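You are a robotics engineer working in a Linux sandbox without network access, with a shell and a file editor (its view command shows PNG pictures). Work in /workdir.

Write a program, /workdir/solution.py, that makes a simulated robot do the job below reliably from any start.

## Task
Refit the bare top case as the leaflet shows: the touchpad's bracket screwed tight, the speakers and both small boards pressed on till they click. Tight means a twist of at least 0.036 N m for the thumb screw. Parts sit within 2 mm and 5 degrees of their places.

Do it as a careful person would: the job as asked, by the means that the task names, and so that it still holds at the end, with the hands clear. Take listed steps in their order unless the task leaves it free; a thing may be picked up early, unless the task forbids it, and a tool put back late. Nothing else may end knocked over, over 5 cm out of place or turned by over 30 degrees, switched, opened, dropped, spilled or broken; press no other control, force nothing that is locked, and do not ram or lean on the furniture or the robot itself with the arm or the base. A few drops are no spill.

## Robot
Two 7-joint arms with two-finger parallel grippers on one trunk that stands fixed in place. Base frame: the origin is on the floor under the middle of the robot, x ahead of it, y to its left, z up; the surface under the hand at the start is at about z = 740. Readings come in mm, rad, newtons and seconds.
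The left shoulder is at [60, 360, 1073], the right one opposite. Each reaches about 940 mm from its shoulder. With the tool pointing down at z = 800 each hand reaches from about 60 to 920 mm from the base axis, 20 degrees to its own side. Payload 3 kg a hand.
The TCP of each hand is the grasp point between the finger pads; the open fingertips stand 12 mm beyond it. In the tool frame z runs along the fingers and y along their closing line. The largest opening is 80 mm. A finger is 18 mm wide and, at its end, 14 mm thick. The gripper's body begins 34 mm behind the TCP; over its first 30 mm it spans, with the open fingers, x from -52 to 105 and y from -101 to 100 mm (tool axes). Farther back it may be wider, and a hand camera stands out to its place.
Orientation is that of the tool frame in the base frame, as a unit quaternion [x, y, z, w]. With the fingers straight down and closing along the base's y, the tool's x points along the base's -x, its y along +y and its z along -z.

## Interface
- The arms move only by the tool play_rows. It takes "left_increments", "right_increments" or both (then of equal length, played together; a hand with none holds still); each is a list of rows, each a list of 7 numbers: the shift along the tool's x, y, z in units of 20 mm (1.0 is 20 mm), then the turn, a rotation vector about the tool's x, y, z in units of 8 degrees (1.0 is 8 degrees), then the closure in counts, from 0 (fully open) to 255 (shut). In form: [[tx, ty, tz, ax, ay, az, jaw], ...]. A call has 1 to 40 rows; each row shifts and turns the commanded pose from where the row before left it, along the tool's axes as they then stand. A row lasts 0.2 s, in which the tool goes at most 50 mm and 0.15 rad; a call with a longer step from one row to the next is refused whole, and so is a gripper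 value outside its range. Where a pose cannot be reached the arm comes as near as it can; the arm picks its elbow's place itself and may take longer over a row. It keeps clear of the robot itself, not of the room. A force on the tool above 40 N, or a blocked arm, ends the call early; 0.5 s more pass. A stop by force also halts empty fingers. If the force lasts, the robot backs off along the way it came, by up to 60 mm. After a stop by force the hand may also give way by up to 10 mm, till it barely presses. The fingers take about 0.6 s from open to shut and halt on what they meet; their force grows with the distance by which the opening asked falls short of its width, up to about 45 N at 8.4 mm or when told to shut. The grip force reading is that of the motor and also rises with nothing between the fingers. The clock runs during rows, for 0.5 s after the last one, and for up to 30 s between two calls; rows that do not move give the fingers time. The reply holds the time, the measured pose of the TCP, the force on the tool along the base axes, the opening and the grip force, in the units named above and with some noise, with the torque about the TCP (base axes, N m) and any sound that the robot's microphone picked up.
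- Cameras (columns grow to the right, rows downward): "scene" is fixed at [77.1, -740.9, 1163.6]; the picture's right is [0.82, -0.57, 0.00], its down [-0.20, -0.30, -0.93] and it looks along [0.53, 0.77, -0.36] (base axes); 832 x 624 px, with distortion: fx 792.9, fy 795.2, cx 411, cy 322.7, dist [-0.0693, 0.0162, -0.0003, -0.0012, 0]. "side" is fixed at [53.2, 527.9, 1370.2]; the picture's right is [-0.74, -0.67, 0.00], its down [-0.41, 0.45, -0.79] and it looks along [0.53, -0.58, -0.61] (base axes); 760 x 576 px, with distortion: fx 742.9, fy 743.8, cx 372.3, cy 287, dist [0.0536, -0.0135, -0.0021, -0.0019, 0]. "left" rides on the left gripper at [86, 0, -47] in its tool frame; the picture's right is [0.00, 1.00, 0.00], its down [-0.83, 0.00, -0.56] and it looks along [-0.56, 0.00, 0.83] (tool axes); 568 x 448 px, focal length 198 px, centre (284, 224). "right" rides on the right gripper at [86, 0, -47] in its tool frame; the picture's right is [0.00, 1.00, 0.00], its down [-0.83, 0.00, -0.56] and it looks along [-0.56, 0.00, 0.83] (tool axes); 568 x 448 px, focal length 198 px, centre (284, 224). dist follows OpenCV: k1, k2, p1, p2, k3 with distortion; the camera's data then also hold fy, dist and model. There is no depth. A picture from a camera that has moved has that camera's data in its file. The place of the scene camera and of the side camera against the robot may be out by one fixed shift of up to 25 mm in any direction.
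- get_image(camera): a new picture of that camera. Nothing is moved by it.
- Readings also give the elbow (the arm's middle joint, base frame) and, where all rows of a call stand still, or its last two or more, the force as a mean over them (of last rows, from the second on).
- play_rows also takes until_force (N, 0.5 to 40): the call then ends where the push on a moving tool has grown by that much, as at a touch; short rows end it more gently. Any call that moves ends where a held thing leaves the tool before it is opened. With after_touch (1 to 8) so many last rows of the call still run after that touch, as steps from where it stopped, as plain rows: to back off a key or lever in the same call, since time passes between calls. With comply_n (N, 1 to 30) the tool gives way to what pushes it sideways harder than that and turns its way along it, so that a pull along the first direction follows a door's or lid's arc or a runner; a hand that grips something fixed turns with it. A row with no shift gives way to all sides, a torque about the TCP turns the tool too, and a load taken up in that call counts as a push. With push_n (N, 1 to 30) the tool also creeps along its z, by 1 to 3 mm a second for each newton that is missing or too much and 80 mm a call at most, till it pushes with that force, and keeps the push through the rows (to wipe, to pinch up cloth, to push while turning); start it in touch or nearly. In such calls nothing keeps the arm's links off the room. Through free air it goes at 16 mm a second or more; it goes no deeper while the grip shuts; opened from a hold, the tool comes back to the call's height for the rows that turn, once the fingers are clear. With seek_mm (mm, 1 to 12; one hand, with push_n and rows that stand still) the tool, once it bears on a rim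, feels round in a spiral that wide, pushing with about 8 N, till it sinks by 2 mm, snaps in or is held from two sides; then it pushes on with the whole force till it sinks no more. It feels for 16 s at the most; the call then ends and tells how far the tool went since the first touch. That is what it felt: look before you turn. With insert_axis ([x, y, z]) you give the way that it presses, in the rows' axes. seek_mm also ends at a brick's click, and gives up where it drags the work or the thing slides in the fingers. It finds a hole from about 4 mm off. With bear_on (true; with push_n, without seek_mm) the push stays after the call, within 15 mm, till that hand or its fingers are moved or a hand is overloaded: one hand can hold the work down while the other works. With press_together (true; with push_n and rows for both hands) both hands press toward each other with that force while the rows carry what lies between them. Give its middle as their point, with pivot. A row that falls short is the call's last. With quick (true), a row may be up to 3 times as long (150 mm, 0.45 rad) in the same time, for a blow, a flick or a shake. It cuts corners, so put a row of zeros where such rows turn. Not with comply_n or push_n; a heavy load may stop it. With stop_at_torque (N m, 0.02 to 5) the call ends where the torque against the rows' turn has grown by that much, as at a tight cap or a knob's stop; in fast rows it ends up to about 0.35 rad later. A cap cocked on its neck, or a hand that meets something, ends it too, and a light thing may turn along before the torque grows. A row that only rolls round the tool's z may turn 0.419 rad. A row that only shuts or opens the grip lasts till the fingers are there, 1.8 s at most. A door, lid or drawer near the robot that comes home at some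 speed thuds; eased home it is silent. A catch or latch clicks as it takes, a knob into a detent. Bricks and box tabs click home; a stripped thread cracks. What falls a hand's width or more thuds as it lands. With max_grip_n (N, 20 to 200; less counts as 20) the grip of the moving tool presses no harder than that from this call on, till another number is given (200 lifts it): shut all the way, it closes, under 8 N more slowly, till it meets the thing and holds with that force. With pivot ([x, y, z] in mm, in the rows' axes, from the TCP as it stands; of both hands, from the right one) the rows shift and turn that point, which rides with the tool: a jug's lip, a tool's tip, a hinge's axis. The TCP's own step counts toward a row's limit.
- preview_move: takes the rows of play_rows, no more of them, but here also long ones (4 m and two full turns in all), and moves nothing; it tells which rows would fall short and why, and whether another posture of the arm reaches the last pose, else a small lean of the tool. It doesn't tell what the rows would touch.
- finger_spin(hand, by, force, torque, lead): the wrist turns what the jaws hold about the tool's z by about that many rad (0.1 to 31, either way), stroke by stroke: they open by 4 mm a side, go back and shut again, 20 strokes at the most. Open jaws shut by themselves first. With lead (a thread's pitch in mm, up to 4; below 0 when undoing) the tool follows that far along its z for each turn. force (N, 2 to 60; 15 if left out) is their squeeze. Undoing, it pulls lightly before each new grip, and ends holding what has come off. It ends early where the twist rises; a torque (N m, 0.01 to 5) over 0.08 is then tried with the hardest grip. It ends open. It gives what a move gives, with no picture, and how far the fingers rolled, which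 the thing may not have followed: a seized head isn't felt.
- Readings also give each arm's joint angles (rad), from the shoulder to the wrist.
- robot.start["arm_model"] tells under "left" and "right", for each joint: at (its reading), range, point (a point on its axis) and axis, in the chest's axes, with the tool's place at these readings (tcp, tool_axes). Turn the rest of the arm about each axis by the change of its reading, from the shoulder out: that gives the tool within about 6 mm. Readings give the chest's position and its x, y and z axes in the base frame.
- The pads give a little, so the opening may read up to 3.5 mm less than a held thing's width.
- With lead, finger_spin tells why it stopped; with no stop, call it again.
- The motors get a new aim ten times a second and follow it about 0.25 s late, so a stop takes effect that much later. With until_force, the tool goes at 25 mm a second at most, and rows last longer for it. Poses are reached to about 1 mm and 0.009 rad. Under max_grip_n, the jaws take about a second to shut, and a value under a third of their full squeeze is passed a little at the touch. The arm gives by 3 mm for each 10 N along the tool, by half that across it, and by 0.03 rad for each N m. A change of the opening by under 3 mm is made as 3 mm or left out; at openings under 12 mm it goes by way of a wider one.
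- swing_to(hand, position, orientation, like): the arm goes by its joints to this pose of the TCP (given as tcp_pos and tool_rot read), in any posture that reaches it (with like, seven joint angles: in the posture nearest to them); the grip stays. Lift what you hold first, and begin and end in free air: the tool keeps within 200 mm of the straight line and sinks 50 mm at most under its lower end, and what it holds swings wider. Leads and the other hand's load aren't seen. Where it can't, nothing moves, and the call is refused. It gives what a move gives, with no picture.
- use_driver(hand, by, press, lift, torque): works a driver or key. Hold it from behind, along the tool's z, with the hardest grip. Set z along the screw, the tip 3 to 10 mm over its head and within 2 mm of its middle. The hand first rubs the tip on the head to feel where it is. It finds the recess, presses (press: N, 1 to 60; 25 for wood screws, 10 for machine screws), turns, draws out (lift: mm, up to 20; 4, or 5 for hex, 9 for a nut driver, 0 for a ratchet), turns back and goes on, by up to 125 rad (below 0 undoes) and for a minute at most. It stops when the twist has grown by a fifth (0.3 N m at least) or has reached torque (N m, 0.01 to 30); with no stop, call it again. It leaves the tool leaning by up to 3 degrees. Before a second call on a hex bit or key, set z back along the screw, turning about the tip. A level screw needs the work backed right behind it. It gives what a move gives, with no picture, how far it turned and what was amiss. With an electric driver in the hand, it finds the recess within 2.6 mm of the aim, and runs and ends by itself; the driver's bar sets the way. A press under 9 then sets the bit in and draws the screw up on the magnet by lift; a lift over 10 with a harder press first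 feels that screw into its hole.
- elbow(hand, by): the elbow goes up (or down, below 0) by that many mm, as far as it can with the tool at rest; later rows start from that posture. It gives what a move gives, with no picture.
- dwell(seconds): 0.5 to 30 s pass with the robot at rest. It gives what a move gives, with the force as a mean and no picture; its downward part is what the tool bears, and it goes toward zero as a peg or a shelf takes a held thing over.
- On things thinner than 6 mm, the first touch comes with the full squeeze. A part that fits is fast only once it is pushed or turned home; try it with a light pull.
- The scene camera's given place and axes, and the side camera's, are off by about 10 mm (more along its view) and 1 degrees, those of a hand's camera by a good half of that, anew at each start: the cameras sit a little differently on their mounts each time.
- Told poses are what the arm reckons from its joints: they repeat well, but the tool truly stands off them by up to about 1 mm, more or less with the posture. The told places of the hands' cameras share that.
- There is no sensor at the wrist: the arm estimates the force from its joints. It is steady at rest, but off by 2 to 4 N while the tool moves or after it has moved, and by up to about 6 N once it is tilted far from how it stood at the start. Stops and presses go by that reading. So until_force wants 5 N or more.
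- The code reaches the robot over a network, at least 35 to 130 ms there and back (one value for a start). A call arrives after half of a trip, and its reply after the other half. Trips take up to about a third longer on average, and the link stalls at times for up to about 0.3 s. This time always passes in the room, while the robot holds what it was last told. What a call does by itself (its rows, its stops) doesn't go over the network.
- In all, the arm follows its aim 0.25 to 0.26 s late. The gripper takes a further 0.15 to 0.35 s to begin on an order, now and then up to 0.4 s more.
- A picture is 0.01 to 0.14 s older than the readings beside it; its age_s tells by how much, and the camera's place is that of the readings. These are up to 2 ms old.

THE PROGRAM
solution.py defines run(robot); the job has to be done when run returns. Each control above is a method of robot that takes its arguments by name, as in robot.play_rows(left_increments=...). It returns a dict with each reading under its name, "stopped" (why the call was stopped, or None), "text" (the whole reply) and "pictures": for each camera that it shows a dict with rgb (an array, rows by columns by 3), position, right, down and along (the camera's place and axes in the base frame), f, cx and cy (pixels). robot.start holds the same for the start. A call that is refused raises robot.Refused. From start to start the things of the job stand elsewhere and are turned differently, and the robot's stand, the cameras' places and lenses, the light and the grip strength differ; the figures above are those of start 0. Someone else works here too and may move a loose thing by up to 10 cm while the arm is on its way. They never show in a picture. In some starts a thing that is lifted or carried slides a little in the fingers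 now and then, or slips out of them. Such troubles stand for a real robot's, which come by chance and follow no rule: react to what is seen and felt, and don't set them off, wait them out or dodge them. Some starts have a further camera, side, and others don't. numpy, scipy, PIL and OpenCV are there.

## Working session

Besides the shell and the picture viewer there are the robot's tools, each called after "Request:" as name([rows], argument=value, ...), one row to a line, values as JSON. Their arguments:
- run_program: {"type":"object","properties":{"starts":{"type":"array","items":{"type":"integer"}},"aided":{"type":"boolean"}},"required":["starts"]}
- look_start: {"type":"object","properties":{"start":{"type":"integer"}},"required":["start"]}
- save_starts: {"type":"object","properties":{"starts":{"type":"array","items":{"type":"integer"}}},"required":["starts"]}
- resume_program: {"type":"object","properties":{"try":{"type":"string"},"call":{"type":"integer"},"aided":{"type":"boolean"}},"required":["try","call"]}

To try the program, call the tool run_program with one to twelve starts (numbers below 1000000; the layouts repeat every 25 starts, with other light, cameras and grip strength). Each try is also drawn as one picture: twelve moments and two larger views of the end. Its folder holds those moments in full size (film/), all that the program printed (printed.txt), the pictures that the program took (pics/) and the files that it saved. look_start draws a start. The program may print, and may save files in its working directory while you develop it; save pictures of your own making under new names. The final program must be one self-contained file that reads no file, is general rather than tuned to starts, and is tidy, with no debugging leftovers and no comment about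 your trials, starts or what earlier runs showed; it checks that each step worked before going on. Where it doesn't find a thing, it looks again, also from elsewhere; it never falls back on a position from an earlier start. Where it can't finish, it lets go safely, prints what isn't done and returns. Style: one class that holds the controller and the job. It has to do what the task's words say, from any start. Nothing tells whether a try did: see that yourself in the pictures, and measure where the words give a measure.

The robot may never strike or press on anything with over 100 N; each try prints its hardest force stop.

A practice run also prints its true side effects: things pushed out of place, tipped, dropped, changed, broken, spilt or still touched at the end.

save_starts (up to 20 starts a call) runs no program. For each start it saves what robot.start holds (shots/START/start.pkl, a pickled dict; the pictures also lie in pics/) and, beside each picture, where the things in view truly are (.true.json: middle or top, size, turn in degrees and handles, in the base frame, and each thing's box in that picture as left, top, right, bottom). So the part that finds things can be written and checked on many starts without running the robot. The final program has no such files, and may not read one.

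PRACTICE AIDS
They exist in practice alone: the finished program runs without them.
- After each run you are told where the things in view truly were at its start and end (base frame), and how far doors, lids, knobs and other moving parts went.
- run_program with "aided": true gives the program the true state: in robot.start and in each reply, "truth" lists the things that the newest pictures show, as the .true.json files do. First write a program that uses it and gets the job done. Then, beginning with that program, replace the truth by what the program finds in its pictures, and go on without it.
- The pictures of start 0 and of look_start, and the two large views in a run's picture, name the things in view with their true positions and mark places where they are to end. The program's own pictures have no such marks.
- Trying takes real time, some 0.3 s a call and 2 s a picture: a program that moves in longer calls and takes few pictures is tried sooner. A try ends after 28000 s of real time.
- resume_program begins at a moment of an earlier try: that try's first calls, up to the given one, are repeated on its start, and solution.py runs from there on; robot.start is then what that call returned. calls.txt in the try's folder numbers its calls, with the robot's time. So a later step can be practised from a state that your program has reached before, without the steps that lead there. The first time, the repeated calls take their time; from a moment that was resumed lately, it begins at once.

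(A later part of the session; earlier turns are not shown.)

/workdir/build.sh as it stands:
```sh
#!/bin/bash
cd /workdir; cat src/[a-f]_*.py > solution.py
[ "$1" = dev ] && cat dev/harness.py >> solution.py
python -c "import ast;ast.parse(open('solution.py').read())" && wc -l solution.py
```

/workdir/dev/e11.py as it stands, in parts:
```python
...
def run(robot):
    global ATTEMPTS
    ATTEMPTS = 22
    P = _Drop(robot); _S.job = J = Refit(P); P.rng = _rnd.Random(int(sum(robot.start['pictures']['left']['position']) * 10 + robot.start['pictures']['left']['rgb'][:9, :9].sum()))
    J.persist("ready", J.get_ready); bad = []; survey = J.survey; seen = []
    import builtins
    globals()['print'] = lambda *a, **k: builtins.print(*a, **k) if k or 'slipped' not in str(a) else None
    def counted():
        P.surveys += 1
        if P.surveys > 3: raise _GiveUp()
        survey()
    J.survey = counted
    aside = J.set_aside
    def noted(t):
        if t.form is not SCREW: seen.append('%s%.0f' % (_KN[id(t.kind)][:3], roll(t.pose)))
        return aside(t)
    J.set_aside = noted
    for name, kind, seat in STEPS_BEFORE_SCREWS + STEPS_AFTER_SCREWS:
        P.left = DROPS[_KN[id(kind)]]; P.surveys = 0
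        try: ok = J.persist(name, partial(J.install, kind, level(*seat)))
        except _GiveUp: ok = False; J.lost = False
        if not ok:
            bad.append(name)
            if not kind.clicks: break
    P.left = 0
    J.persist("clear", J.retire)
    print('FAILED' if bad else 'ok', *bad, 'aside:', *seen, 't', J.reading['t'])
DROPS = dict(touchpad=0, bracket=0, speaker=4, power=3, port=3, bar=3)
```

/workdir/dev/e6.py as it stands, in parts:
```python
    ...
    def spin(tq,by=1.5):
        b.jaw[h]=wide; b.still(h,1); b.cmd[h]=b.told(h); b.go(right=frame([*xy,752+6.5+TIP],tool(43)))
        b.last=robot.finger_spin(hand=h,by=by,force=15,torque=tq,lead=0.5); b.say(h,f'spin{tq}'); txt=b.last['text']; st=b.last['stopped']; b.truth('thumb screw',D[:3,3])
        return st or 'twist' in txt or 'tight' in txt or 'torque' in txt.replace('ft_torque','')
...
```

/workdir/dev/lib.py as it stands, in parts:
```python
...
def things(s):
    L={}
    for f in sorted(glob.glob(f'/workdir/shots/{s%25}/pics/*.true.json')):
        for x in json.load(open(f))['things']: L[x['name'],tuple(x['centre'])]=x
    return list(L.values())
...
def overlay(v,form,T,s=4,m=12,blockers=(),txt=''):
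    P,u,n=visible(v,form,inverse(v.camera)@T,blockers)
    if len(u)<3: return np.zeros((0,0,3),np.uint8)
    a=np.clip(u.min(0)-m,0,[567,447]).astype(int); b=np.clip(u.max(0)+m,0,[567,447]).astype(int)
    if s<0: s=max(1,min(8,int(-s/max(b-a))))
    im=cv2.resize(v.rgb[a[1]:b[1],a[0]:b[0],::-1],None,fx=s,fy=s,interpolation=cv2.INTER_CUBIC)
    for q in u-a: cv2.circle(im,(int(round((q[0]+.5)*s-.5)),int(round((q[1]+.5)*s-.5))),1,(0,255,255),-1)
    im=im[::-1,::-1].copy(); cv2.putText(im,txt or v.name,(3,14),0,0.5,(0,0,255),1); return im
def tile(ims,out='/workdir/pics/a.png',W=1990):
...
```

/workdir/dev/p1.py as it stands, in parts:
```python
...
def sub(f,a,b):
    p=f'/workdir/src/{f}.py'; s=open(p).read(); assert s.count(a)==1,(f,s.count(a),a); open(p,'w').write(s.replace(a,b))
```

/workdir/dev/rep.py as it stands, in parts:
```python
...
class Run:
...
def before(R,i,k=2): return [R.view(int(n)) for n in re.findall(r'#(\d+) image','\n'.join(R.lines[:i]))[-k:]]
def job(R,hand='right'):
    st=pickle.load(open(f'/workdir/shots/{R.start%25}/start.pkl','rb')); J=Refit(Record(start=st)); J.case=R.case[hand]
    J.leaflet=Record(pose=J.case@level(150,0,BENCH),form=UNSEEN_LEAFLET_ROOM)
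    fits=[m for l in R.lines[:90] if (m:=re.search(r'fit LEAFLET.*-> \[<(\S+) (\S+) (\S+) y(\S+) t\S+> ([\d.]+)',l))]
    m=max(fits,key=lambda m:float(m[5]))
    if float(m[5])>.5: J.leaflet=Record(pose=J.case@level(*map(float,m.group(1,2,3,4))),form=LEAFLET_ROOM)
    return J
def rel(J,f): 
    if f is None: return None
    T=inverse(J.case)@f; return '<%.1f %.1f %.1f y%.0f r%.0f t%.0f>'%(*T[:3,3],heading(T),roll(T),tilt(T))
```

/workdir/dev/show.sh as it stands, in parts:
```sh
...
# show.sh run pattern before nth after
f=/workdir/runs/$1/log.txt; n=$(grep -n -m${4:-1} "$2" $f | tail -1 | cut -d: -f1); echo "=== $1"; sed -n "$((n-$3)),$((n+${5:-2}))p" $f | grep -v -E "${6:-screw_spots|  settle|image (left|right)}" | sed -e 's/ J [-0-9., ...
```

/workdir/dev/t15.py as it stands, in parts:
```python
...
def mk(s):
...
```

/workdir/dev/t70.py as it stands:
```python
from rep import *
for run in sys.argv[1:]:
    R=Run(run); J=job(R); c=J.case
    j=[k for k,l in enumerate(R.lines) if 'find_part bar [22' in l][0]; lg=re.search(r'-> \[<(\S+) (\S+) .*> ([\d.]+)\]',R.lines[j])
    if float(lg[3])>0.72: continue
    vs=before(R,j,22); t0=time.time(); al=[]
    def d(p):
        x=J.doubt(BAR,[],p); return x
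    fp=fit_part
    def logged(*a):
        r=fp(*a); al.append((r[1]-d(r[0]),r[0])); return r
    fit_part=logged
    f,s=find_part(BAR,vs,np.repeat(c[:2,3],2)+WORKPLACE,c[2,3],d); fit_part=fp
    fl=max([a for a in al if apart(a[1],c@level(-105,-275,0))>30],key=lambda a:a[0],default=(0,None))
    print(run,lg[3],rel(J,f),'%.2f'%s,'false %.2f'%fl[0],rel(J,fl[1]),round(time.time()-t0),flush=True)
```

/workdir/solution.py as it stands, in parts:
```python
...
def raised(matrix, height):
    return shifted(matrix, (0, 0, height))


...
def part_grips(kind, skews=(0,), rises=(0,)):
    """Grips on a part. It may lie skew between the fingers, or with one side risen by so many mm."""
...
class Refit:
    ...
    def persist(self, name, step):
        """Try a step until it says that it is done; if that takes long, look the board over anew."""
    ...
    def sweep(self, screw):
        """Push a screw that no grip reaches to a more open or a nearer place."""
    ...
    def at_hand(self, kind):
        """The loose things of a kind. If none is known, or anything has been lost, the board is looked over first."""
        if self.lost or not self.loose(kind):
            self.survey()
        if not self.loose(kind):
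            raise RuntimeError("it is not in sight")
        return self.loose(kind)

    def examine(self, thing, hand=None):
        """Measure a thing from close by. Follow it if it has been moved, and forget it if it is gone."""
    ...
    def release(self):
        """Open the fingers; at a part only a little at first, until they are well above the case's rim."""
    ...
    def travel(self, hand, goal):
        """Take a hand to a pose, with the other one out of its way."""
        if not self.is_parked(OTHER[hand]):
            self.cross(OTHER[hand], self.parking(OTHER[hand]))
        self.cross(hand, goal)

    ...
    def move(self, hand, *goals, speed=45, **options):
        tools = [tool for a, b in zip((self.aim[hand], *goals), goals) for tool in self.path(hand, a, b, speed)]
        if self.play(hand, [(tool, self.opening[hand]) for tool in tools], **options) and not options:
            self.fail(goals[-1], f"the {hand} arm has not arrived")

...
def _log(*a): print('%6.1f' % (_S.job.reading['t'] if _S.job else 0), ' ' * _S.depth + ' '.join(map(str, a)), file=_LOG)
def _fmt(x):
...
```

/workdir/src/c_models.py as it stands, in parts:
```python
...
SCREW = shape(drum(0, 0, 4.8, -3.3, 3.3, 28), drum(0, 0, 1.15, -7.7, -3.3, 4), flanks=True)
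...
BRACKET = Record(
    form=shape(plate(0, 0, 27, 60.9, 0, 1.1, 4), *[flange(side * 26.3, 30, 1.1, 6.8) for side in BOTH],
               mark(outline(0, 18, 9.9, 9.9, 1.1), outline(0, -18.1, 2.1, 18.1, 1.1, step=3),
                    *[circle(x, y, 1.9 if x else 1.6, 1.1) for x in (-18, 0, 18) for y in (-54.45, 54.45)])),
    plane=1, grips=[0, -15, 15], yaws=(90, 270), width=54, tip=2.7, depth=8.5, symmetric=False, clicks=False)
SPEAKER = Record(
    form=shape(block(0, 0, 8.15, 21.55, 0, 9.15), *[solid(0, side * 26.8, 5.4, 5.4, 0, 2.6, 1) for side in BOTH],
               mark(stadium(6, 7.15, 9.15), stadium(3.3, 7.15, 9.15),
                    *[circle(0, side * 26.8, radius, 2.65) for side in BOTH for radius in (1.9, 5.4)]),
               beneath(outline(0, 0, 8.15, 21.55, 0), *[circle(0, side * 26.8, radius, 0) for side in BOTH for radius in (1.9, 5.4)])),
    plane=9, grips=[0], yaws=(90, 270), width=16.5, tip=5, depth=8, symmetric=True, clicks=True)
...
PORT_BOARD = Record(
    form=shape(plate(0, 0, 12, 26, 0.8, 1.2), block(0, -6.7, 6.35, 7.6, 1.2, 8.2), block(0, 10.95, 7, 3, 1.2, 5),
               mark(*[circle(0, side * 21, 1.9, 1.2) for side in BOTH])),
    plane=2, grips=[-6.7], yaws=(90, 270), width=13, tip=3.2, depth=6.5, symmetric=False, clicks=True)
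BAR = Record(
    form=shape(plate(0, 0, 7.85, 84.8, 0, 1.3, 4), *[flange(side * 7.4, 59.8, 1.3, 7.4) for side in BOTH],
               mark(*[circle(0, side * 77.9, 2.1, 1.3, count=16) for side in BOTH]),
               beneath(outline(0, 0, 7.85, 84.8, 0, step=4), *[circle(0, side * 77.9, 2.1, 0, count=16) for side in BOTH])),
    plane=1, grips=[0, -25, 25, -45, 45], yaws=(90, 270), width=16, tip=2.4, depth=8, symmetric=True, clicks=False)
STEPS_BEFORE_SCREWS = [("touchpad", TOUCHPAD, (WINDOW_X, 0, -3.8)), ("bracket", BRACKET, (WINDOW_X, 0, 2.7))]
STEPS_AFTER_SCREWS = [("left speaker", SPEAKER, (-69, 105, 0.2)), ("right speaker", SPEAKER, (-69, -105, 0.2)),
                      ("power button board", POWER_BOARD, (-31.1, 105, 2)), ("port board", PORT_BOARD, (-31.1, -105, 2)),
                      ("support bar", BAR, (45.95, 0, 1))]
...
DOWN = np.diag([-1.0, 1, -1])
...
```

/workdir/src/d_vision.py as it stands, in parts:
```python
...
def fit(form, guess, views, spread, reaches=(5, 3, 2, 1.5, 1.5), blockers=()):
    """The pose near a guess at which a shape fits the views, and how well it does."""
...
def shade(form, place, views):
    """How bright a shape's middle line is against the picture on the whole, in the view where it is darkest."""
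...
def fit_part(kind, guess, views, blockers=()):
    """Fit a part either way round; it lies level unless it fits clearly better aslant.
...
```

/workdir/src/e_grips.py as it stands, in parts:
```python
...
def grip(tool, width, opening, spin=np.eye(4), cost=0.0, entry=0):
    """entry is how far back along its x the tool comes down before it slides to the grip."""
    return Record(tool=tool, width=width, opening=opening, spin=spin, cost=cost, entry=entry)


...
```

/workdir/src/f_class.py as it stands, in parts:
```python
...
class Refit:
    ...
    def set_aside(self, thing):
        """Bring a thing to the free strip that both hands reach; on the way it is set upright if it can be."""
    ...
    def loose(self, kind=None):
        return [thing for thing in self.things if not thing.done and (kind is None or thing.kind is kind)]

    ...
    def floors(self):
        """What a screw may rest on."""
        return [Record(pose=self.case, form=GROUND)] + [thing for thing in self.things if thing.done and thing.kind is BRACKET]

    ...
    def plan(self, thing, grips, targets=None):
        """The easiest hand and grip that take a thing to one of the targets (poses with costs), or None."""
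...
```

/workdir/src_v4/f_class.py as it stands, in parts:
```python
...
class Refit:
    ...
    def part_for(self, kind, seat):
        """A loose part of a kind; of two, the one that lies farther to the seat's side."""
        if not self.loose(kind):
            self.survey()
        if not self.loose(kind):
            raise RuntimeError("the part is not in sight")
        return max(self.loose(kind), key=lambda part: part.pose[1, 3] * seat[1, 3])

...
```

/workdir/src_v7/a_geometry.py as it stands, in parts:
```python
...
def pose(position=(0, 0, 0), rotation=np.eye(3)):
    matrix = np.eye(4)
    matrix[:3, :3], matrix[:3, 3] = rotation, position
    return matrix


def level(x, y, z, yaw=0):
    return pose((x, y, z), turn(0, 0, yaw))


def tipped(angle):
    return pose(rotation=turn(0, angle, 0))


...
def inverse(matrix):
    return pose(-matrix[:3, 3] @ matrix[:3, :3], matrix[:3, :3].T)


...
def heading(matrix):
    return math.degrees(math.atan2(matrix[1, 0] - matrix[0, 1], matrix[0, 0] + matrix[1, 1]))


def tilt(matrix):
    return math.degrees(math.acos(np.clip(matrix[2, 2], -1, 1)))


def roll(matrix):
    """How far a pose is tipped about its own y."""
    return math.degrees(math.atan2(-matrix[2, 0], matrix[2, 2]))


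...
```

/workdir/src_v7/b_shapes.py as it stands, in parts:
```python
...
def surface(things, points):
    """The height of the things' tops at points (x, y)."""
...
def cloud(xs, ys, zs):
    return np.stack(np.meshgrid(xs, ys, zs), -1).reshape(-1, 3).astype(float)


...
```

```bash
cd /workdir/dev; sed -i "s/fit_part=logged/find_part.__globals__['fit_part']=logged/; s/; fit_part=fp/; find_part.__globals__['fit_part']=fp/" t70.py; cat > t71.py <<'E'
from t15 import *
class Stop(Exception): pass
def trial(s,kind,T,label):
    r=mk(s)
    for t in list(r.things):
        if t.form is SCREW: r.things.remove(t)
    for n,k,seat in STEPS_BEFORE_SCREWS+STEPS_AFTER_SCREWS:
        if k is kind: break
        p=r.part_for(k,level(*seat)); p.pose=r.case@level(*seat); p.done=True
    p=r.loose(kind)[0]; p.pose=r.case@T; t0=time.time()
    def pick(thing,plan):
        G=thing.pose@plan.grip.spin@plan.grip.tool; E=plan.target@plan.grip.tool
        raise Stop('pick %s w%.1f c%.1f tool t%.0f -> %s roll %.0f t%.0f'%(plan.hand,plan.grip.width,plan.cost,tilt(G[:3,:3]@DOWN),(inverse(r.case)@plan.target)[:3,3].round(),roll(plan.target),tilt(E[:3,:3]@DOWN)))
    r.pick=pick; r.travel=lambda *a:None
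    def down(hand,start): r.S=(hand,(inverse(r.case)@start)[:3,3].round(1),round(heading(start[:3,:3]@DOWN)),round(tilt(start[:3,:3]@DOWN)))
    def feel(hand,shift,f): raise Stop('sweep',r.S,shift.round())
    r.come_down=down; r.feel=feel
    try: r.set_aside(p)
    except (Stop,RuntimeError) as e: print(s,label,e,'%.0fs'%(time.time()-t0),flush=True)
for s in (13,16):
    trial(s,BAR,level(-102.6,39,-4.5,-0.6),'bar by rim')
    trial(s,BAR,level(-82.9,-244.3,3.4,2)@tipped(91),'bar on side')
    trial(s,BAR,level(-87.7,-242.8,1.3,2)@tipped(40),'bar leaning')
    trial(s,BAR,level(-100,-242.8,3.4,2)@tipped(-90),'bar on side2')
    trial(s,BAR,level(-10,-20,8,2)@tipped(90),'bar on side in case')
    trial(s,SPEAKER,level(-119.5,215,-4.5,5),'speaker by foam')
    trial(s,SPEAKER,level(-103,100,-4.5,0),'speaker by rim')
    trial(s,SPEAKER,level(-60,153,-4.5,90),'speaker by side rim')
    trial(s,PORT_BOARD,level(-107,-60,-5.3,0),'port by rim')
    trial(s,BRACKET,level(-122,20,-4.5,0),'bracket by rim')
    trial(s,BRACKET,level(-30,172,-4.5,90),'bracket by side rim')
E
(echo 021_start243 024_start297 025_start12 020_start200 023_start252 021_start240 024_start283 026_start17| OMP_NUM_THREADS=1 xargs python t70.py > t70.out 2>&1 &); OMP_NUM_THREADS=1 timeout 560 python t71.py; sleep 100; cat t70.out
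```

```text
13 bar by rim ('sweep', ('left', array([-98.3,  39. ,  16.8]), -1, 8), array([-30.,   0.,   0.])) 3s
13 bar on side pick right w7.4 c4.6 tool t1 -> [-150.   30.    3.] roll 68 t22 1s
13 bar leaning pick right w16.0 c12.5 tool t14 -> [-175.   30.   -4.] roll -0 t0 1s
13 bar on side2 pick right w7.4 c4.6 tool t0 -> [-175.   30.    3.] roll -68 t22 2s
13 bar on side in case pick left w7.4 c5.1 tool t0 -> [-150.   30.    3.] roll 68 t22 1s
13 speaker by foam pick left w43.1 c3.8 tool t0 -> [-150.   30.   -4.] roll -0 t0 0s
13 speaker by rim pick left w43.1 c9.1 tool t20 -> [-150.   30.   -4.] roll -0 t20 0s
13 speaker by side rim pick right w43.1 c8.9 tool t20 -> [-150.   30.   -4.] roll -0 t20 0s
13 port by rim pick right w15.2 c2.8 tool t0 -> [-150.   30.   -4.] roll -0 t0 0s
13 bracket by rim ('sweep', ('left', array([-130.3,   20. ,   10.5]), -90, 0), array([-15.,   0.,   0.])) 3s
13 bracket by side rim ('sweep', ('right', array([-30. , 157.3,  17.1]), 90, 8), array([ -0., -15.,   0.])) 2s
16 bar by rim ('sweep', ('left', array([-98.3,  39. ,  16.8]), -1, 8), array([-30.,   0.,   0.])) 2s
16 bar on side pick right w7.4 c4.6 tool t1 -> [-175.  -60.    3.] roll 68 t22 1s
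16 bar leaning pick right w16.0 c12.6 tool t14 -> [-175.  -60.   -4.] roll -0 t0 1s
16 bar on side2 pick right w7.4 c4.7 tool t0 -> [-175.  -60.    3.] roll -68 t22 2s
16 bar on side in case pick left w7.4 c6.6 tool t0 -> [-175.  -60.    3.] roll 68 t22 1s
16 speaker by foam pick left w43.1 c3.8 tool t0 -> [-150.  -60.   -4.] roll -0 t0 0s
16 speaker by rim pick left w43.1 c9.1 tool t20 -> [-150.  -60.   -4.] roll -0 t20 0s
16 speaker by side rim pick left w43.1 c9.1 tool t20 -> [-175.  -60.   -4.] roll -0 t20 0s
16 port by rim pick left w15.2 c2.9 tool t0 -> [-175.  -60.   -4.] roll -0 t0 0s
16 bracket by rim ('sweep', ('right', array([-130.3,   20. ,   10.5]), 90, 0), array([-15.,   0.,   0.])) 2s
16 bracket by side rim ('sweep', ('left', array([-30. , 156.9,  17.4]), -90, 10), array([ -0., -15.,   0.])) 1s
021_start243 0.55 <-106.3 -275.0 1.4 y2 r-0 t0> 0.57 false 0.44 <11.2 135.3 4.8 y-90 r0 t0> 26
024_start297 0.57 <-105.6 -274.8 3.4 y2 r-0 t0> 0.57 false 0.47 <123.4 301.8 -4.5 y-1 r-0 t0> 25
025_start12 0.59 <-105.6 -275.2 2.2 y2 r-0 t0> 0.60 false 0.43 <122.9 303.5 -5.2 y-1 r-0 t0> 25
020_start200 0.64 <-105.4 -275.2 2.2 y2 r-0 t0> 0.62 false 0.45 <123.9 303.5 -4.8 y-1 r-0 t0> 25
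023_start252 0.69 <-104.8 -275.5 3.7 y2 r0 t0> 0.61 false 0.38 <-110.8 -322.2 2.7 y-178 r90 t90> 23
```

```bash
cd /workdir/dev; cat > p73.py <<'E'
from p1 import sub
sub('c_models','THUMB_SCREW = Record(form=SCREW, depth=2, clicks=False)','THUMB_SCREW = Record(form=SCREW, width=9.6, depth=2, clicks=False)')
sub('e_grips','level(-4.8, 0, 0) for yaw','level(-kind.width / 2, 0, 0) for yaw')
sub('f_class','''        middle, ground = place[:3, 3], surface(self.floors(), place[:2, 3])
''','''        middle, ground, half = place[:3, 3], surface(self.floors(), place[:2, 3]), thing.kind.width / 2
''')
sub('f_class','cloud(range(3, distance), (-3, 3), [0])','cloud(np.arange(3, distance + half - 5), (-3, 3), [0])')
sub('f_class','shift * 0.8), 24), 2)','shift * 0.8), half + 19), 2)')
E
python p73.py; sed -i 's/^for s in (13,16):/for s in (13,):/' t71.py; python t71.py | grep sweep; cat t70.out | tail -3; grep -n 'def sweep' -A32 ../src/f_class.py
```

```text
13 bar by rim ('sweep', ('left', array([-98.3,  39. ,  16.8]), -1, 8), array([-30.,   0.,   0.])) 3s
13 bracket by rim ('sweep', ('left', array([-130.3,   20. ,   10.5]), -90, 0), array([-30.,   0.,   0.])) 2s
020_start200 0.64 <-105.4 -275.2 2.2 y2 r-0 t0> 0.62 false 0.45 <123.9 303.5 -4.8 y-1 r-0 t0> 25
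023_start252 0.69 <-104.8 -275.5 3.7 y2 r0 t0> 0.61 false 0.38 <-110.8 -322.2 2.7 y-178 r90 t90> 23
021_start240 0.68 <-105.7 -274.9 4.0 y2 r-0 t0> 0.63 false 0.44 <-43.2 144.9 12.6 y89 r102 t102> 22
237:    def sweep(self, thing):
238-        """Push a thing that no grip reaches to a more open or a nearer place."""
239-        obstacles, place, tools, options = self.obstacles(thing), self.resting(thing), pushers(), []
240-        middle, ground, half = place[:3, 3], surface(self.floors(), place[:2, 3]), thing.kind.width / 2
241-        for hand, face in product(SIDE, faces(thing.kind, place)):
242-            starts = face @ tools
243-            costs = self.effort(hand, starts, (0, 0), obstacles if thing.form is SCREW else self.obstacles())
244-            for distance in (15, 30, 45):
245-                shift = distance * face[:3, 0]
246-                lane = moved(pose(middle, face[:3, :3]), cloud(np.arange(3, distance + half - 5), (-3, 3), [0]))[:, :2]
247-                before, after = (max(0, self.wrist(hand, pose(at, pointing(0)))[0] - 690) for at in (middle, middle + shift))
248-                if surface(obstacles, lane).max() > ground + 1 or after > before:
249-                    break
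250-                costs = np.maximum(costs, self.effort(hand, shifted(starts, shift), (0, 0), obstacles))
251-                uneven = np.abs(surface(obstacles, grid(around(shifted(place, shift * 0.8), half + 19), 2)) - ground) > 1
252-                total = costs + distance / 30 + 20 * uneven.mean() + after / 4 + tools[:, 2, 3] / 3 + np.abs(tools[:, 1, 3]) / 5
253-                options.append((total.min(), hand, starts[total.argmin()], shift))
254-        cost, hand, start, shift = min(options, key=lambda option: option[0], default=[np.inf] * 4)
255-        if cost == np.inf:
256-            raise RuntimeError("the fingers cannot get at it")
257-        self.opening[hand] = 0
258-        self.travel(hand, raised(start, HOVER))
259-        self.come_down(hand, start)
260-        self.feel(hand, shift, 10)
261-        thing.pose = shifted(thing.pose, shift * 0.8)
262-        self.move(hand, shifted(self.aim[hand], -4 * shift / np.linalg.norm(shift)), speed=4)
263-        self.withdraw(hand)
264-
265-    def free_places(self, thing, angle):
266-        """Poses, each with a cost, at which a thing tipped by an angle can rest on the strip before the case.
267-
268-        A screw is best turned so that it would roll along the strip and not off it.
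269-        """
```

```bash
cd /workdir/dev; python - <<'E'
s=open('e11.py').read()
s=s.replace('''    P.left = 0
    J.persist("clear", J.retire)''','''    P.left = 0
    name, kind, seat = STEPS_AFTER_SCREWS[-1]
    if not bad:
      for T in [level(P.rng.uniform(-94, -89), -250, 28, 2), level(-103.5, P.rng.uniform(-40, 40), 3.5, 0), level(P.rng.uniform(-94, -89), -250, 28, 2), level(P.rng.uniform(-70, -10), P.rng.uniform(-170, -60), 28, 1)]:
        bar = [t for t in J.things if t.kind is BAR][0]; bar.done = False; P.surveys = 0
        def stage():
            bar = J.at_hand(BAR)[0]; J.examine(bar); plan = J.plan(bar, part_grips(BAR), [(J.case @ raised(T, 6), 0)])
            J.pick(bar, plan); J.travel(plan.hand, raised(J.case @ T @ bar.grip.tool, 14)); J.move(plan.hand, J.case @ T @ bar.grip.tool, speed=6)
            _log('DROP scripted', _fmt(T)); J.release(); bar.pose = J.case @ level(*T[:2, 3], 0, heading(T)); return True
        try: ok = J.persist('stage', stage) and J.persist(name, partial(J.install, kind, level(*seat)))
        except _GiveUp: ok = False; J.lost = False
        if not ok:
            bad.append('bar' + _fmt(T)); break
    J.persist("clear", J.retire)''')
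s=s.replace('DROPS = dict(touchpad=0, bracket=0, speaker=4, power=3, port=3, bar=3)','DROPS = dict(touchpad=2, bracket=3, speaker=1, power=1, port=1, bar=1)')
s=s.replace("    aside = J.set_aside\n","    aside = J.set_aside; sweep = J.sweep\n    J.sweep = lambda t: (seen.append('SWEEP'), sweep(t))\n")
open('e12.py','w').write(s)
E
cd ..; ./build.sh dev && cat dev/e12.py >> solution.py
```

```text
1713 solution.py
```

Request:
run_program(starts=[6,12,4,9,14], aided=true)

```text
start 6: the program ran to its end; ended at 1338 s after 811 calls; force stops 0; side effects: none; picture: runs/027_start6/film.png
truly, at the start (base frame, mm): touchpad middle [747.0, 311.0, 762.0], turned -168.0 degrees; steel bracket middle [630.0, 320.0, 760.0], turned -93.0 degrees; keyboard support bar middle [570.0, -205.0, 760.0], turned -88.0 degrees; thumb screw middle [605.0, -38.0, 758.0], turned 68.0 degrees; thumb screw middle [450.0, -89.0, 746.0], turned -114.0 degrees; thumb screw middle [778.0, -297.0, 754.0], turned -37.0 degrees; thumb screw middle [702.0, -218.0, 754.0], turned -80.0 degrees; speaker middle [540.0, 270.0, 761.0], turned -82.0 degrees; speaker middle [540.0, 370.0, 761.0], turned -96.0 degrees; power button board middle [665.0, -145.0, 760.0], turned -90.0 degrees; port board middle [665.0, -235.0, 760.0], turned -90.0 degrees; blue job board middle [640.0, 70.0, 766.0], turned -90.0 degrees; bare top case middle [675.0, 70.0, 754.0], turned -90.0 degrees; data lead middle [677.0, -500.0, 743.0]; data plug middle [811.0, -471.0, 745.0], turned -90.0 degrees
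truly, at the end (base frame, mm): touchpad middle [625.0, 70.0, 756.0], turned -90.0 degrees; steel bracket middle [624.0, 70.0, 759.0], turned -90.0 degrees; keyboard support bar middle [720.0, 71.0, 757.0], turned -90.0 degrees; thumb screw middle [529.0, 17.0, 753.0], turned 126.0 degrees; thumb screw middle [450.0, -89.0, 746.0], turned -114.0 degrees; thumb screw middle [778.0, -297.0, 754.0], turned -37.0 degrees; thumb screw middle [702.0, -218.0, 754.0], turned -80.0 degrees; speaker middle [606.0, 175.0, 757.0], turned -90.0 degrees; speaker middle [606.0, -35.0, 757.0], turned -90.0 degrees; power button board middle [644.0, 175.0, 758.0], turned -90.0 degrees; port board middle [644.0, -35.0, 758.0], turned -90.0 degrees; data lead middle [677.0, -500.0, 743.0]; power lead middle [677.0, -625.0, 743.0]
support bar: it is not where it was seen
ok aside: spe-0 pow33 bar-0 SWEEP bar0 SWEEP t 1338.0

start 12: the program ran to its end; ended at 1724 s after 934 calls; force stops 0; side effects: none; picture: runs/027_start12/film.png
truly, at the start (base frame, mm): touchpad middle [788.0, 155.0, 756.0], turned 107.0 degrees; steel bracket middle [630.0, 220.0, 760.0], turned -93.0 degrees; keyboard support bar middle [570.0, -305.0, 760.0], turned -88.0 degrees; thumb screw middle [593.0, -143.0, 758.0], turned -4.0 degrees; thumb screw middle [786.0, -211.0, 754.0], turned 151.0 degrees; thumb screw middle [682.0, -23.0, 759.0], turned -168.0 degrees; thumb screw middle [626.0, -395.0, 754.0], turned 177.0 degrees; speaker middle [540.0, 170.0, 761.0], turned -82.0 degrees; speaker middle [540.0, 270.0, 761.0], turned -96.0 degrees; power button board middle [665.0, -245.0, 760.0], turned -90.0 degrees; port board middle [665.0, -335.0, 760.0], turned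 -90.0 degrees; blue job board middle [640.0, -30.0, 766.0], turned -90.0 degrees; data lead middle [677.0, -600.0, 743.0]; bare top case middle [675.0, -30.0, 754.0], turned -90.0 degrees; data plug middle [811.0, -571.0, 745.0], turned -90.0 degrees; top case leaflet middle [965.0, -138.0, 873.0], turned -82.0 degrees
truly, at the end (base frame, mm): touchpad middle [626.0, -30.0, 756.0], turned -90.0 degrees; steel bracket middle [625.0, -31.0, 759.0], turned -90.0 degrees; keyboard support bar middle [589.0, -280.0, 757.0], turned -88.0 degrees; thumb screw middle [526.0, -100.0, 753.0], turned -61.0 degrees; thumb screw middle [786.0, -211.0, 754.0], turned 151.0 degrees; thumb screw middle [688.0, -22.0, 758.0], turned -97.0 degrees; thumb screw middle [626.0, -395.0, 754.0], turned 177.0 degrees; speaker middle [606.0, 75.0, 757.0], turned -90.0 degrees; speaker middle [606.0, -135.0, 757.0], turned -90.0 degrees; power button board middle [644.0, 75.0, 758.0], turned -90.0 degrees; port board middle [644.0, -135.0, 758.0], turned -90.0 degrees; data lead middle [677.0, -600.0, 743.0]
stage: the fingers have met something
support bar: it is not where it was seen
support bar: it is not where it was seen
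support bar: it has been moved
support bar: it is not where it was seen
support bar: it is not where it was seen
support bar: it is not where it was seen
support bar: the fingers have missed it
FAILED bar<-90.3 -250.0 28.0 y2.0 t0.0> aside: spe1 bar-0 SWEEP bar88 bar-0 SWEEP bar62 t 1723.7

start 4: the program ran to its end; ended at 1570 s after 899 calls; force stops 0; side effects: none; picture: runs/027_start4/film.png
truly, at the start (base frame, mm): touchpad middle [811.0, 261.0, 760.0], turned -72.0 degrees; steel bracket middle [730.0, 220.0, 760.0], turned -93.0 degrees; keyboard support bar middle [670.0, -305.0, 760.0], turned -88.0 degrees; thumb screw middle [815.0, -284.0, 754.0], turned 150.0 degrees; thumb screw middle [585.0, -76.0, 754.0], turned -3.0 degrees; thumb screw middle [874.0, -428.0, 745.0], turned -173.0 degrees; thumb screw middle [815.0, -332.0, 754.0], turned -115.0 degrees; speaker middle [640.0, 170.0, 761.0], turned -82.0 degrees; speaker middle [640.0, 270.0, 761.0], turned -96.0 degrees; power button board middle [765.0, -245.0, 761.0], turned -90.0 degrees; port board middle [765.0, -335.0, 760.0], turned -90.0 degrees; blue job board middle [740.0, -30.0, 766.0], turned -90.0 degrees; bare top case middle [775.0, -30.0, 754.0], turned -90.0 degrees
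truly, at the end (base frame, mm): touchpad middle [725.0, -29.0, 756.0], turned -90.0 degrees; steel bracket middle [726.0, -30.0, 759.0], turned -90.0 degrees; keyboard support bar middle [822.0, -29.0, 757.0], turned -90.0 degrees; thumb screw middle [815.0, -284.0, 754.0], turned 150.0 degrees; thumb screw middle [585.0, -76.0, 754.0], turned -3.0 degrees; thumb screw middle [874.0, -428.0, 745.0], turned -173.0 degrees; thumb screw middle [815.0, -332.0, 754.0], turned -115.0 degrees; speaker middle [707.0, 76.0, 757.0], turned -90.0 degrees; speaker middle [707.0, -134.0, 757.0], turned -90.0 degrees; power button board middle [745.0, 76.0, 758.0], turned -90.0 degrees; port board middle [745.0, -134.0, 758.0], turned -90.0 degrees
support bar: the right arm has not arrived
support bar: it is not where it was seen
ok aside: spe0 spe91 spe-28 por-22 bar-33 bar-0 SWEEP bar0 SWEEP bar0 SWEEP bar0 SWEEP bar-0 SWEEP bar90 t 1569.6

start 9: the program ran to its end; ended at 997 s after 569 calls; force stops 0; side effects: none; picture: runs/027_start9/film.png
truly, at the start (base frame, mm): touchpad middle [729.0, 229.0, 761.0], turned -143.0 degrees; steel bracket middle [630.0, 320.0, 760.0], turned -93.0 degrees; keyboard support bar middle [570.0, -205.0, 760.0], turned -88.0 degrees; thumb screw middle [636.0, -1.0, 758.0], turned -10.0 degrees; thumb screw middle [538.0, -278.0, 754.0], turned -97.0 degrees; thumb screw middle [795.0, -249.0, 754.0], turned -44.0 degrees; thumb screw middle [819.0, -214.0, 746.0], turned -109.0 degrees; speaker middle [540.0, 270.0, 761.0], turned -82.0 degrees; speaker middle [540.0, 370.0, 761.0], turned -96.0 degrees; power button board middle [665.0, -145.0, 760.0], turned -90.0 degrees; port board middle [665.0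, -235.0, 760.0], turned -90.0 degrees; blue job board middle [640.0, 70.0, 766.0], turned -90.0 degrees; bare top case middle [675.0, 70.0, 754.0], turned -90.0 degrees
truly, at the end (base frame, mm): touchpad middle [625.0, 70.0, 756.0], turned -90.0 degrees; steel bracket middle [625.0, 70.0, 759.0], turned -90.0 degrees; keyboard support bar middle [721.0, 70.0, 757.0], turned -90.0 degrees; thumb screw middle [526.0, 10.0, 754.0], turned -131.0 degrees; thumb screw middle [538.0, -278.0, 754.0], turned -97.0 degrees; thumb screw middle [795.0, -249.0, 754.0], turned -44.0 degrees; thumb screw middle [819.0, -214.0, 746.0], turned -109.0 degrees; speaker middle [606.0, 175.0, 757.0], turned -90.0 degrees; speaker middle [606.0, -35.0, 757.0], turned 90.0 degrees; power button board middle [666.0, 53.0, 760.0], turned -89.0 degrees; port board middle [644.0, -35.0, 758.0], turned -90.0 degrees; data lead middle [677.0, -500.0, 743.0]; power lead middle [676.0, -625.0, 743.0]
power button board: it is not where it was seen
power button board: it is not where it was seen
power button board: it is not in sight
power button board: it is not in sight
FAILED power button board aside: spe92 spe90 t 997.0

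start 14: the program ran to its end; ended at 2782 s after 1406 calls; force stops 0; side effects: none; picture: runs/027_start14/film.png
truly, at the start (base frame, mm): touchpad middle [747.0, 400.0, 759.0], turned -31.0 degrees; steel bracket middle [630.0, 370.0, 760.0], turned -93.0 degrees; keyboard support bar middle [570.0, -155.0, 760.0], turned -88.0 degrees; thumb screw middle [664.0, -1.0, 758.0], turned -83.0 degrees; thumb screw middle [617.0, -220.0, 754.0], turned 9.0 degrees; thumb screw middle [668.0, 51.0, 759.0], turned -63.0 degrees; thumb screw middle [824.0, -100.0, 746.0], turned 53.0 degrees; speaker middle [540.0, 320.0, 761.0], turned -82.0 degrees; speaker middle [540.0, 420.0, 761.0], turned -96.0 degrees; power button board middle [665.0, -95.0, 760.0], turned -90.0 degrees; port board middle [665.0, -185.0, 760.0], turned -90.0 degrees; blue job board middle [640.0, 120.0, 766.0], turned -90.0 degrees; bare top case middle [675.0, 120.0, 754.0], turned -90.0 degrees; data lead middle [677.0, -450.0, 743.0]; data plug middle [810.0, -421.0, 745.0], turned -90.0 degrees
truly, at the end (base frame, mm): touchpad middle [625.0, 120.0, 756.0], turned -90.0 degrees; steel bracket middle [625.0, 119.0, 759.0], turned -90.0 degrees; keyboard support bar middle [624.0, -5.0, 764.0], turned -89.0 degrees; thumb screw middle [526.0, 58.0, 754.0], turned 50.0 degrees; thumb screw middle [617.0, -220.0, 754.0], turned 9.0 degrees; thumb screw middle [530.0, -99.0, 753.0], turned 51.0 degrees; thumb screw middle [824.0, -100.0, 746.0], turned 53.0 degrees; speaker middle [606.0, 15.0, 757.0], turned 90.0 degrees; speaker middle [606.0, 225.0, 757.0], turned -90.0 degrees; power button board middle [644.0, 225.0, 758.0], turned -90.0 degrees;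 port board middle [644.0, 15.0, 758.0], turned -90.0 degrees; data lead middle [677.0, -450.0, 743.0]; power lead middle [676.0, -575.0, 743.0]
bracket: it is not where it was seen
bracket: it is not where it was seen
bracket: it is not where it was seen
right speaker: it is not where it was seen
support bar: it is not where it was seen
support bar: it is not where it was seen
support bar: it is not where it was seen
support bar: it is not where it was seen
support bar: it is not where it was seen
support bar: it is not in sight
support bar: it is not in sight
support bar: it is not where it was seen
FAILED bar<-41.1 -123.0 28.0 y1.0 t0.0> aside: bra-14 spe94 spe92 pow-39 bar-0 SWEEP bar-0 SWEEP bar-0 SWEEP bar0 SWEEP bar-0 SWEEP t 2781.7
```

```bash
cd /workdir/dev; for r in 027_start14 027_start12; do echo == $r; awk '/DROP scripted/{n++} n>=2' ../runs/$r/log.txt | grep -E 'DROP|recognise ->|find_part bar \[22| take bar|sweep|!! .*(met|missed|moved)|FORCE' | sed 's/RuntimeError//; s/  */ /g; s/ J [-0-9.,]* / /; s/\[ *[0-9. -]*\] 75[0-9.]*//' | cut -c1-110 | grep -v 'install !!\|set_aside !!' | head -70; done
```

```text
== 027_start14
1622.2 DROP scripted <-103.5 -9.0 3.5 y0.0 t0.0>
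1704.8 find_part bar [22]  f -> [<-103.4 -9.4 -5.1 y-0.3 t0.1> 0.55] (22s)
1733.6 recognise -> <-103.8 -9.6 -5.1 y-0.3 t0.1> 
1733.6 sweep bar<-103.8 -9.6 -5.1 y-0.3 t0.1>
1762.3 recognise -> <-17.8 7.8 1.2 y-7.2 t25.3> 
1849.5 find_part bar [22]  f -> [<-102.7 -8.9 -1.1 y-0.1 t0.1> 0.54] (23s)
1879.5 recognise -> <-103.8 -9.2 -4.4 y-0.3 t0.2> 
1879.5 sweep bar<-103.8 -9.2 -4.4 y-0.3 t0.2>
1972.2 find_part bar [22]  f -> [<-110.0 -9.2 -6.3 y-0.0 t0.1> 0.63] (24s)
2002.9 recognise -> <-109.6 -9.2 -4.8 y-0.2 t0.1> 
2002.9 sweep bar<-109.6 -9.2 -4.8 y-0.2 t0.1>
2027.2 recognise -> <-110.2 -8.7 -3.5 y-0.0 t0.1> 
2027.2 sweep bar<-110.2 -8.7 -3.5 y-0.0 t0.1>
2052.3 recognise -> <-109.5 -9.4 -4.3 y-0.2 t0.1> 
2052.3 sweep bar<-109.5 -9.4 -4.3 y-0.2 t0.1>
2087.0 recognise -> <-121.0 -8.2 -3.1 y-0.6 t0.1> 
2087.0 take bar<-121.0 -8.2 -3.1 y-0.6 t0.1> plan(left c4.0 w16 <46.0 -0.0 1.0 y0.0 t0.0>) 200
2115.8 #1086 l 7 <46.7 -24.1 22.2 y-89.6 t0.2> w 14.8 F [0.3, 2.9, 0.3] until_force=6 stopped in row 5 (left h
2131.9 recognise -> <45.4 -0.5 1.2 y0.3 t0.2> 
2148.7 recognise -> <45.2 -0.1 1.3 y0.3 t0.2> 
2148.7 take bar<45.2 -0.1 1.3 y0.3 t0.2> plan(left c0.1 w16 <-93.6 -250.0 34.0 y2.0 t0.0>) 20
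2175.0 DROP scripted <-93.6 -250.0 28.0 y2.0 t0.0>
2260.7 find_part bar [22]  f -> [<-92.9 -249.7 3.3 y1.7 t6.7> 0.73] (8s)
2352.1 find_part bar [22]  f -> [<-93.5 -249.6 4.2 y1.6 t0.1> 0.66] (24s)
2389.1 recognise -> <-92.5 -249.7 3.9 y1.7 t0.1> 
2389.1 take bar<-92.5 -249.7 3.9 y1.7 t0.1> plan(left c0.1 w16 <46.9 -0.3 1.7 y0.1 t0.1>) 200
2415.0 #1232 l 7 <46.5 -0.6 15.1 y-90.2 t0.3> w 14.8 F [0.1, -1.5, -0.1] until_force=6 stopped in row 7 (left 
2428.9 recognise -> <46.1 -0.2 0.6 y-0.2 t0.2> 
2445.0 recognise -> <45.7 -0.0 1.4 y-0.1 t0.2> 
2445.0 take bar<45.7 -0.0 1.4 y-0.1 t0.2> plan(left c0.2 w16 <-41.1 -123.0 34.0 y1.0 t0.0>) 20
2469.5 DROP scripted <-41.1 -123.0 28.0 y1.0 t0.0>
2553.2 find_part bar [22]  f -> [<-46.7 -123.7 11.2 y-179.0 t90.6> 0.47] (24s)
2641.8 find_part bar [22]  f -> [<-46.8 -124.2 11.1 y-179.7 t91.3> 0.45] (25s)
2733.3 find_part bar [22]  f -> [<-47.1 -123.9 11.6 y-179.8 t93.3> 0.52] (24s)
== 027_start12
 864.4 DROP scripted <-103.5 -4.3 3.5 y0.0 t0.0>
 876.0 recognise -> <-7.6 -111.4 9.3 y89.3 t78.8> 
 969.0 find_part bar [22]  f -> [<-102.1 -3.0 -2.0 y-0.1 t9.8> 0.72] (7s)
1059.6 find_part bar [22]  f -> [<-103.1 -3.8 -4.9 y-0.3 t0.1> 0.70] (7s)
1073.2 recognise -> <-102.9 -3.8 -4.4 y-0.5 t0.1> 
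1073.2 sweep bar<-102.9 -3.8 -4.4 y-0.5 t0.1>
1096.8 recognise -> <-25.4 -50.5 8.0 y2.2 t3.3> 
1112.8 recognise -> <-15.9 -55.8 14.9 y-0.4 t87.9> 
1112.8 take bar<-15.9 -55.8 14.9 y-0.4 t87.9> plan(right c3.1 w7.4 <-175.0 30.0 2.9 y-0.0 t68.0>) 20
1128.7 confirm !! ('it has been moved')
1128.7 take !! ('it has been moved')
1194.2 find_part bar [22]  f -> [<-103.9 -4.2 -5.1 y-0.5 t0.0> 0.69] (22s)
1223.5 recognise -> <-104.1 -3.7 -4.2 y-0.6 t0.1> 
1223.5 sweep bar<-104.1 -3.7 -4.2 y-0.6 t0.1>
1246.9 recognise -> <-131.0 -3.7 -4.3 y-0.9 t0.1> 
1246.9 take bar<-131.0 -3.7 -4.3 y-0.9 t0.1> plan(right c1.9 w16 <46.0 0.0 1.0 y0.0 t0.0>) 200
1264.7 #729 r 7 <46.3 -24.6 15.9 y89.6 t0.3> w 15.0 F [-1.0, 0.3, -0.3] until_force=6 stopped in row 7 (right 
1279.5 recognise -> <45.6 0.3 0.7 y-0.2 t0.1> 
1295.2 recognise -> <45.4 0.7 1.0 y-0.2 t0.1> 
1295.2 take bar<45.4 0.7 1.0 y-0.2 t0.1> plan(right c1.7 w16 <-90.3 -250.0 34.0 y2.0 t0.0>) 20
1311.0 DROP scripted <-90.3 -250.0 28.0 y2.0 t0.0>
1332.7 recognise -> <-15.0 -140.2 -1.0 y90.0 t0.1> 
1348.7 recognise -> <80.7 -64.9 5.8 y3.9 t13.9> 
1440.8 find_part bar [22]  f -> [<-86.8 -250.1 3.8 y1.7 t87.0> 0.71] (20s)
1546.3 find_part bar [22]  f -> [<-86.5 -249.6 4.3 y1.5 t85.9> 0.55] (24s)
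1662.3 find_part bar [22]  f -> [<-86.0 -250.3 4.2 y2.0 t81.5> 0.52] (23s)
1690.8 recognise -> <-84.2 -250.3 6.4 y2.4 t62.2> 
1690.8 take bar<-84.2 -250.3 6.4 y2.4 t62.2> plan(right c6.4 w7.4 <-175.0 30.0 2.9 y-0.0 t68.0>) 20
1712.3 take !! ('the fingers have missed it')
```

```bash
cd /workdir/dev; cat > t72.py <<'E'
from rep import *
ims=[]
for run,t0,T in (('027_start14',2260.8,level(-92.9,-249.7,3.6,1.7)),('027_start14',2733.4,level(-47,-124,11.3,-179.8)@tipped(91)),('027_start12',1440.9,level(-86.7,-250,3.6,1.7)@tipped(90)),('027_start12',1662.4,level(-86.7,-250,3.6,1.7)@tipped(90))):
    R=Run(run); J=job(R); c=J.case
    j=[k for k,l in enumerate(R.lines) if 'fit_part bar' in l and float(l[:6])>t0][0]; print(R.lines[j][:140])
    vs=before(R,j); f,s=fit_part(BAR,c@T,vs); print(rel(J,f),s,shade(BAR.form,f,vs),[round(fit(BAR.form,f,[v],[.1]*6,[1.5])[1],2) for v in vs])
    ims+=[overlay(v,BAR.form,f,-660) for v in vs]
tile(ims)
E
python t72.py
```

```text
2281.1     fit_part bar <-91.6 -250.1 3.9 y1.7 t6.8> [. .] [10] -> [<-92.9 -249.6 3.9 y1.4 t0.2> 0.53] 
<-94.6 -250.3 3.8 y2 r-0 t0> 0.5395508901119657 0.2993243243243243 [np.float64(0.64), np.float64(0.43)]
2765.5     fit_part bar <-47.1 -123.9 11.6 y-179.8 t93.3> [. .] [10] -> [<-46.6 -124.6 10.8 y179.6 t93.7> 0.51] 
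<-46.6 -125.5 10.2 y179 r94 t94> 0.5072415066490382 0.4098064365671642 [np.float64(0.7), np.float64(0.37)]
1468.8     fit_part bar <-86.8 -250.1 3.8 y1.7 t87.0> [. .] [10] -> [<-86.8 -249.6 4.3 y2.0 t87.1> 0.52] 
<-86.5 -250.0 4.1 y2 r88 t88> 0.5157112363392886 0.23825503355704697 [np.float64(0.48), np.float64(0.55)]
1690.8     fit_part bar <-86.0 -250.3 4.2 y2.0 t81.5> [. .] [10] -> [<-84.7 -250.6 4.5 y0.4 t74.2> 0.47] 
<-86.5 -250.4 3.9 y2 r89 t89> 0.5075416817632413 0.2462890625 [np.float64(0.48), np.float64(0.53)]
```

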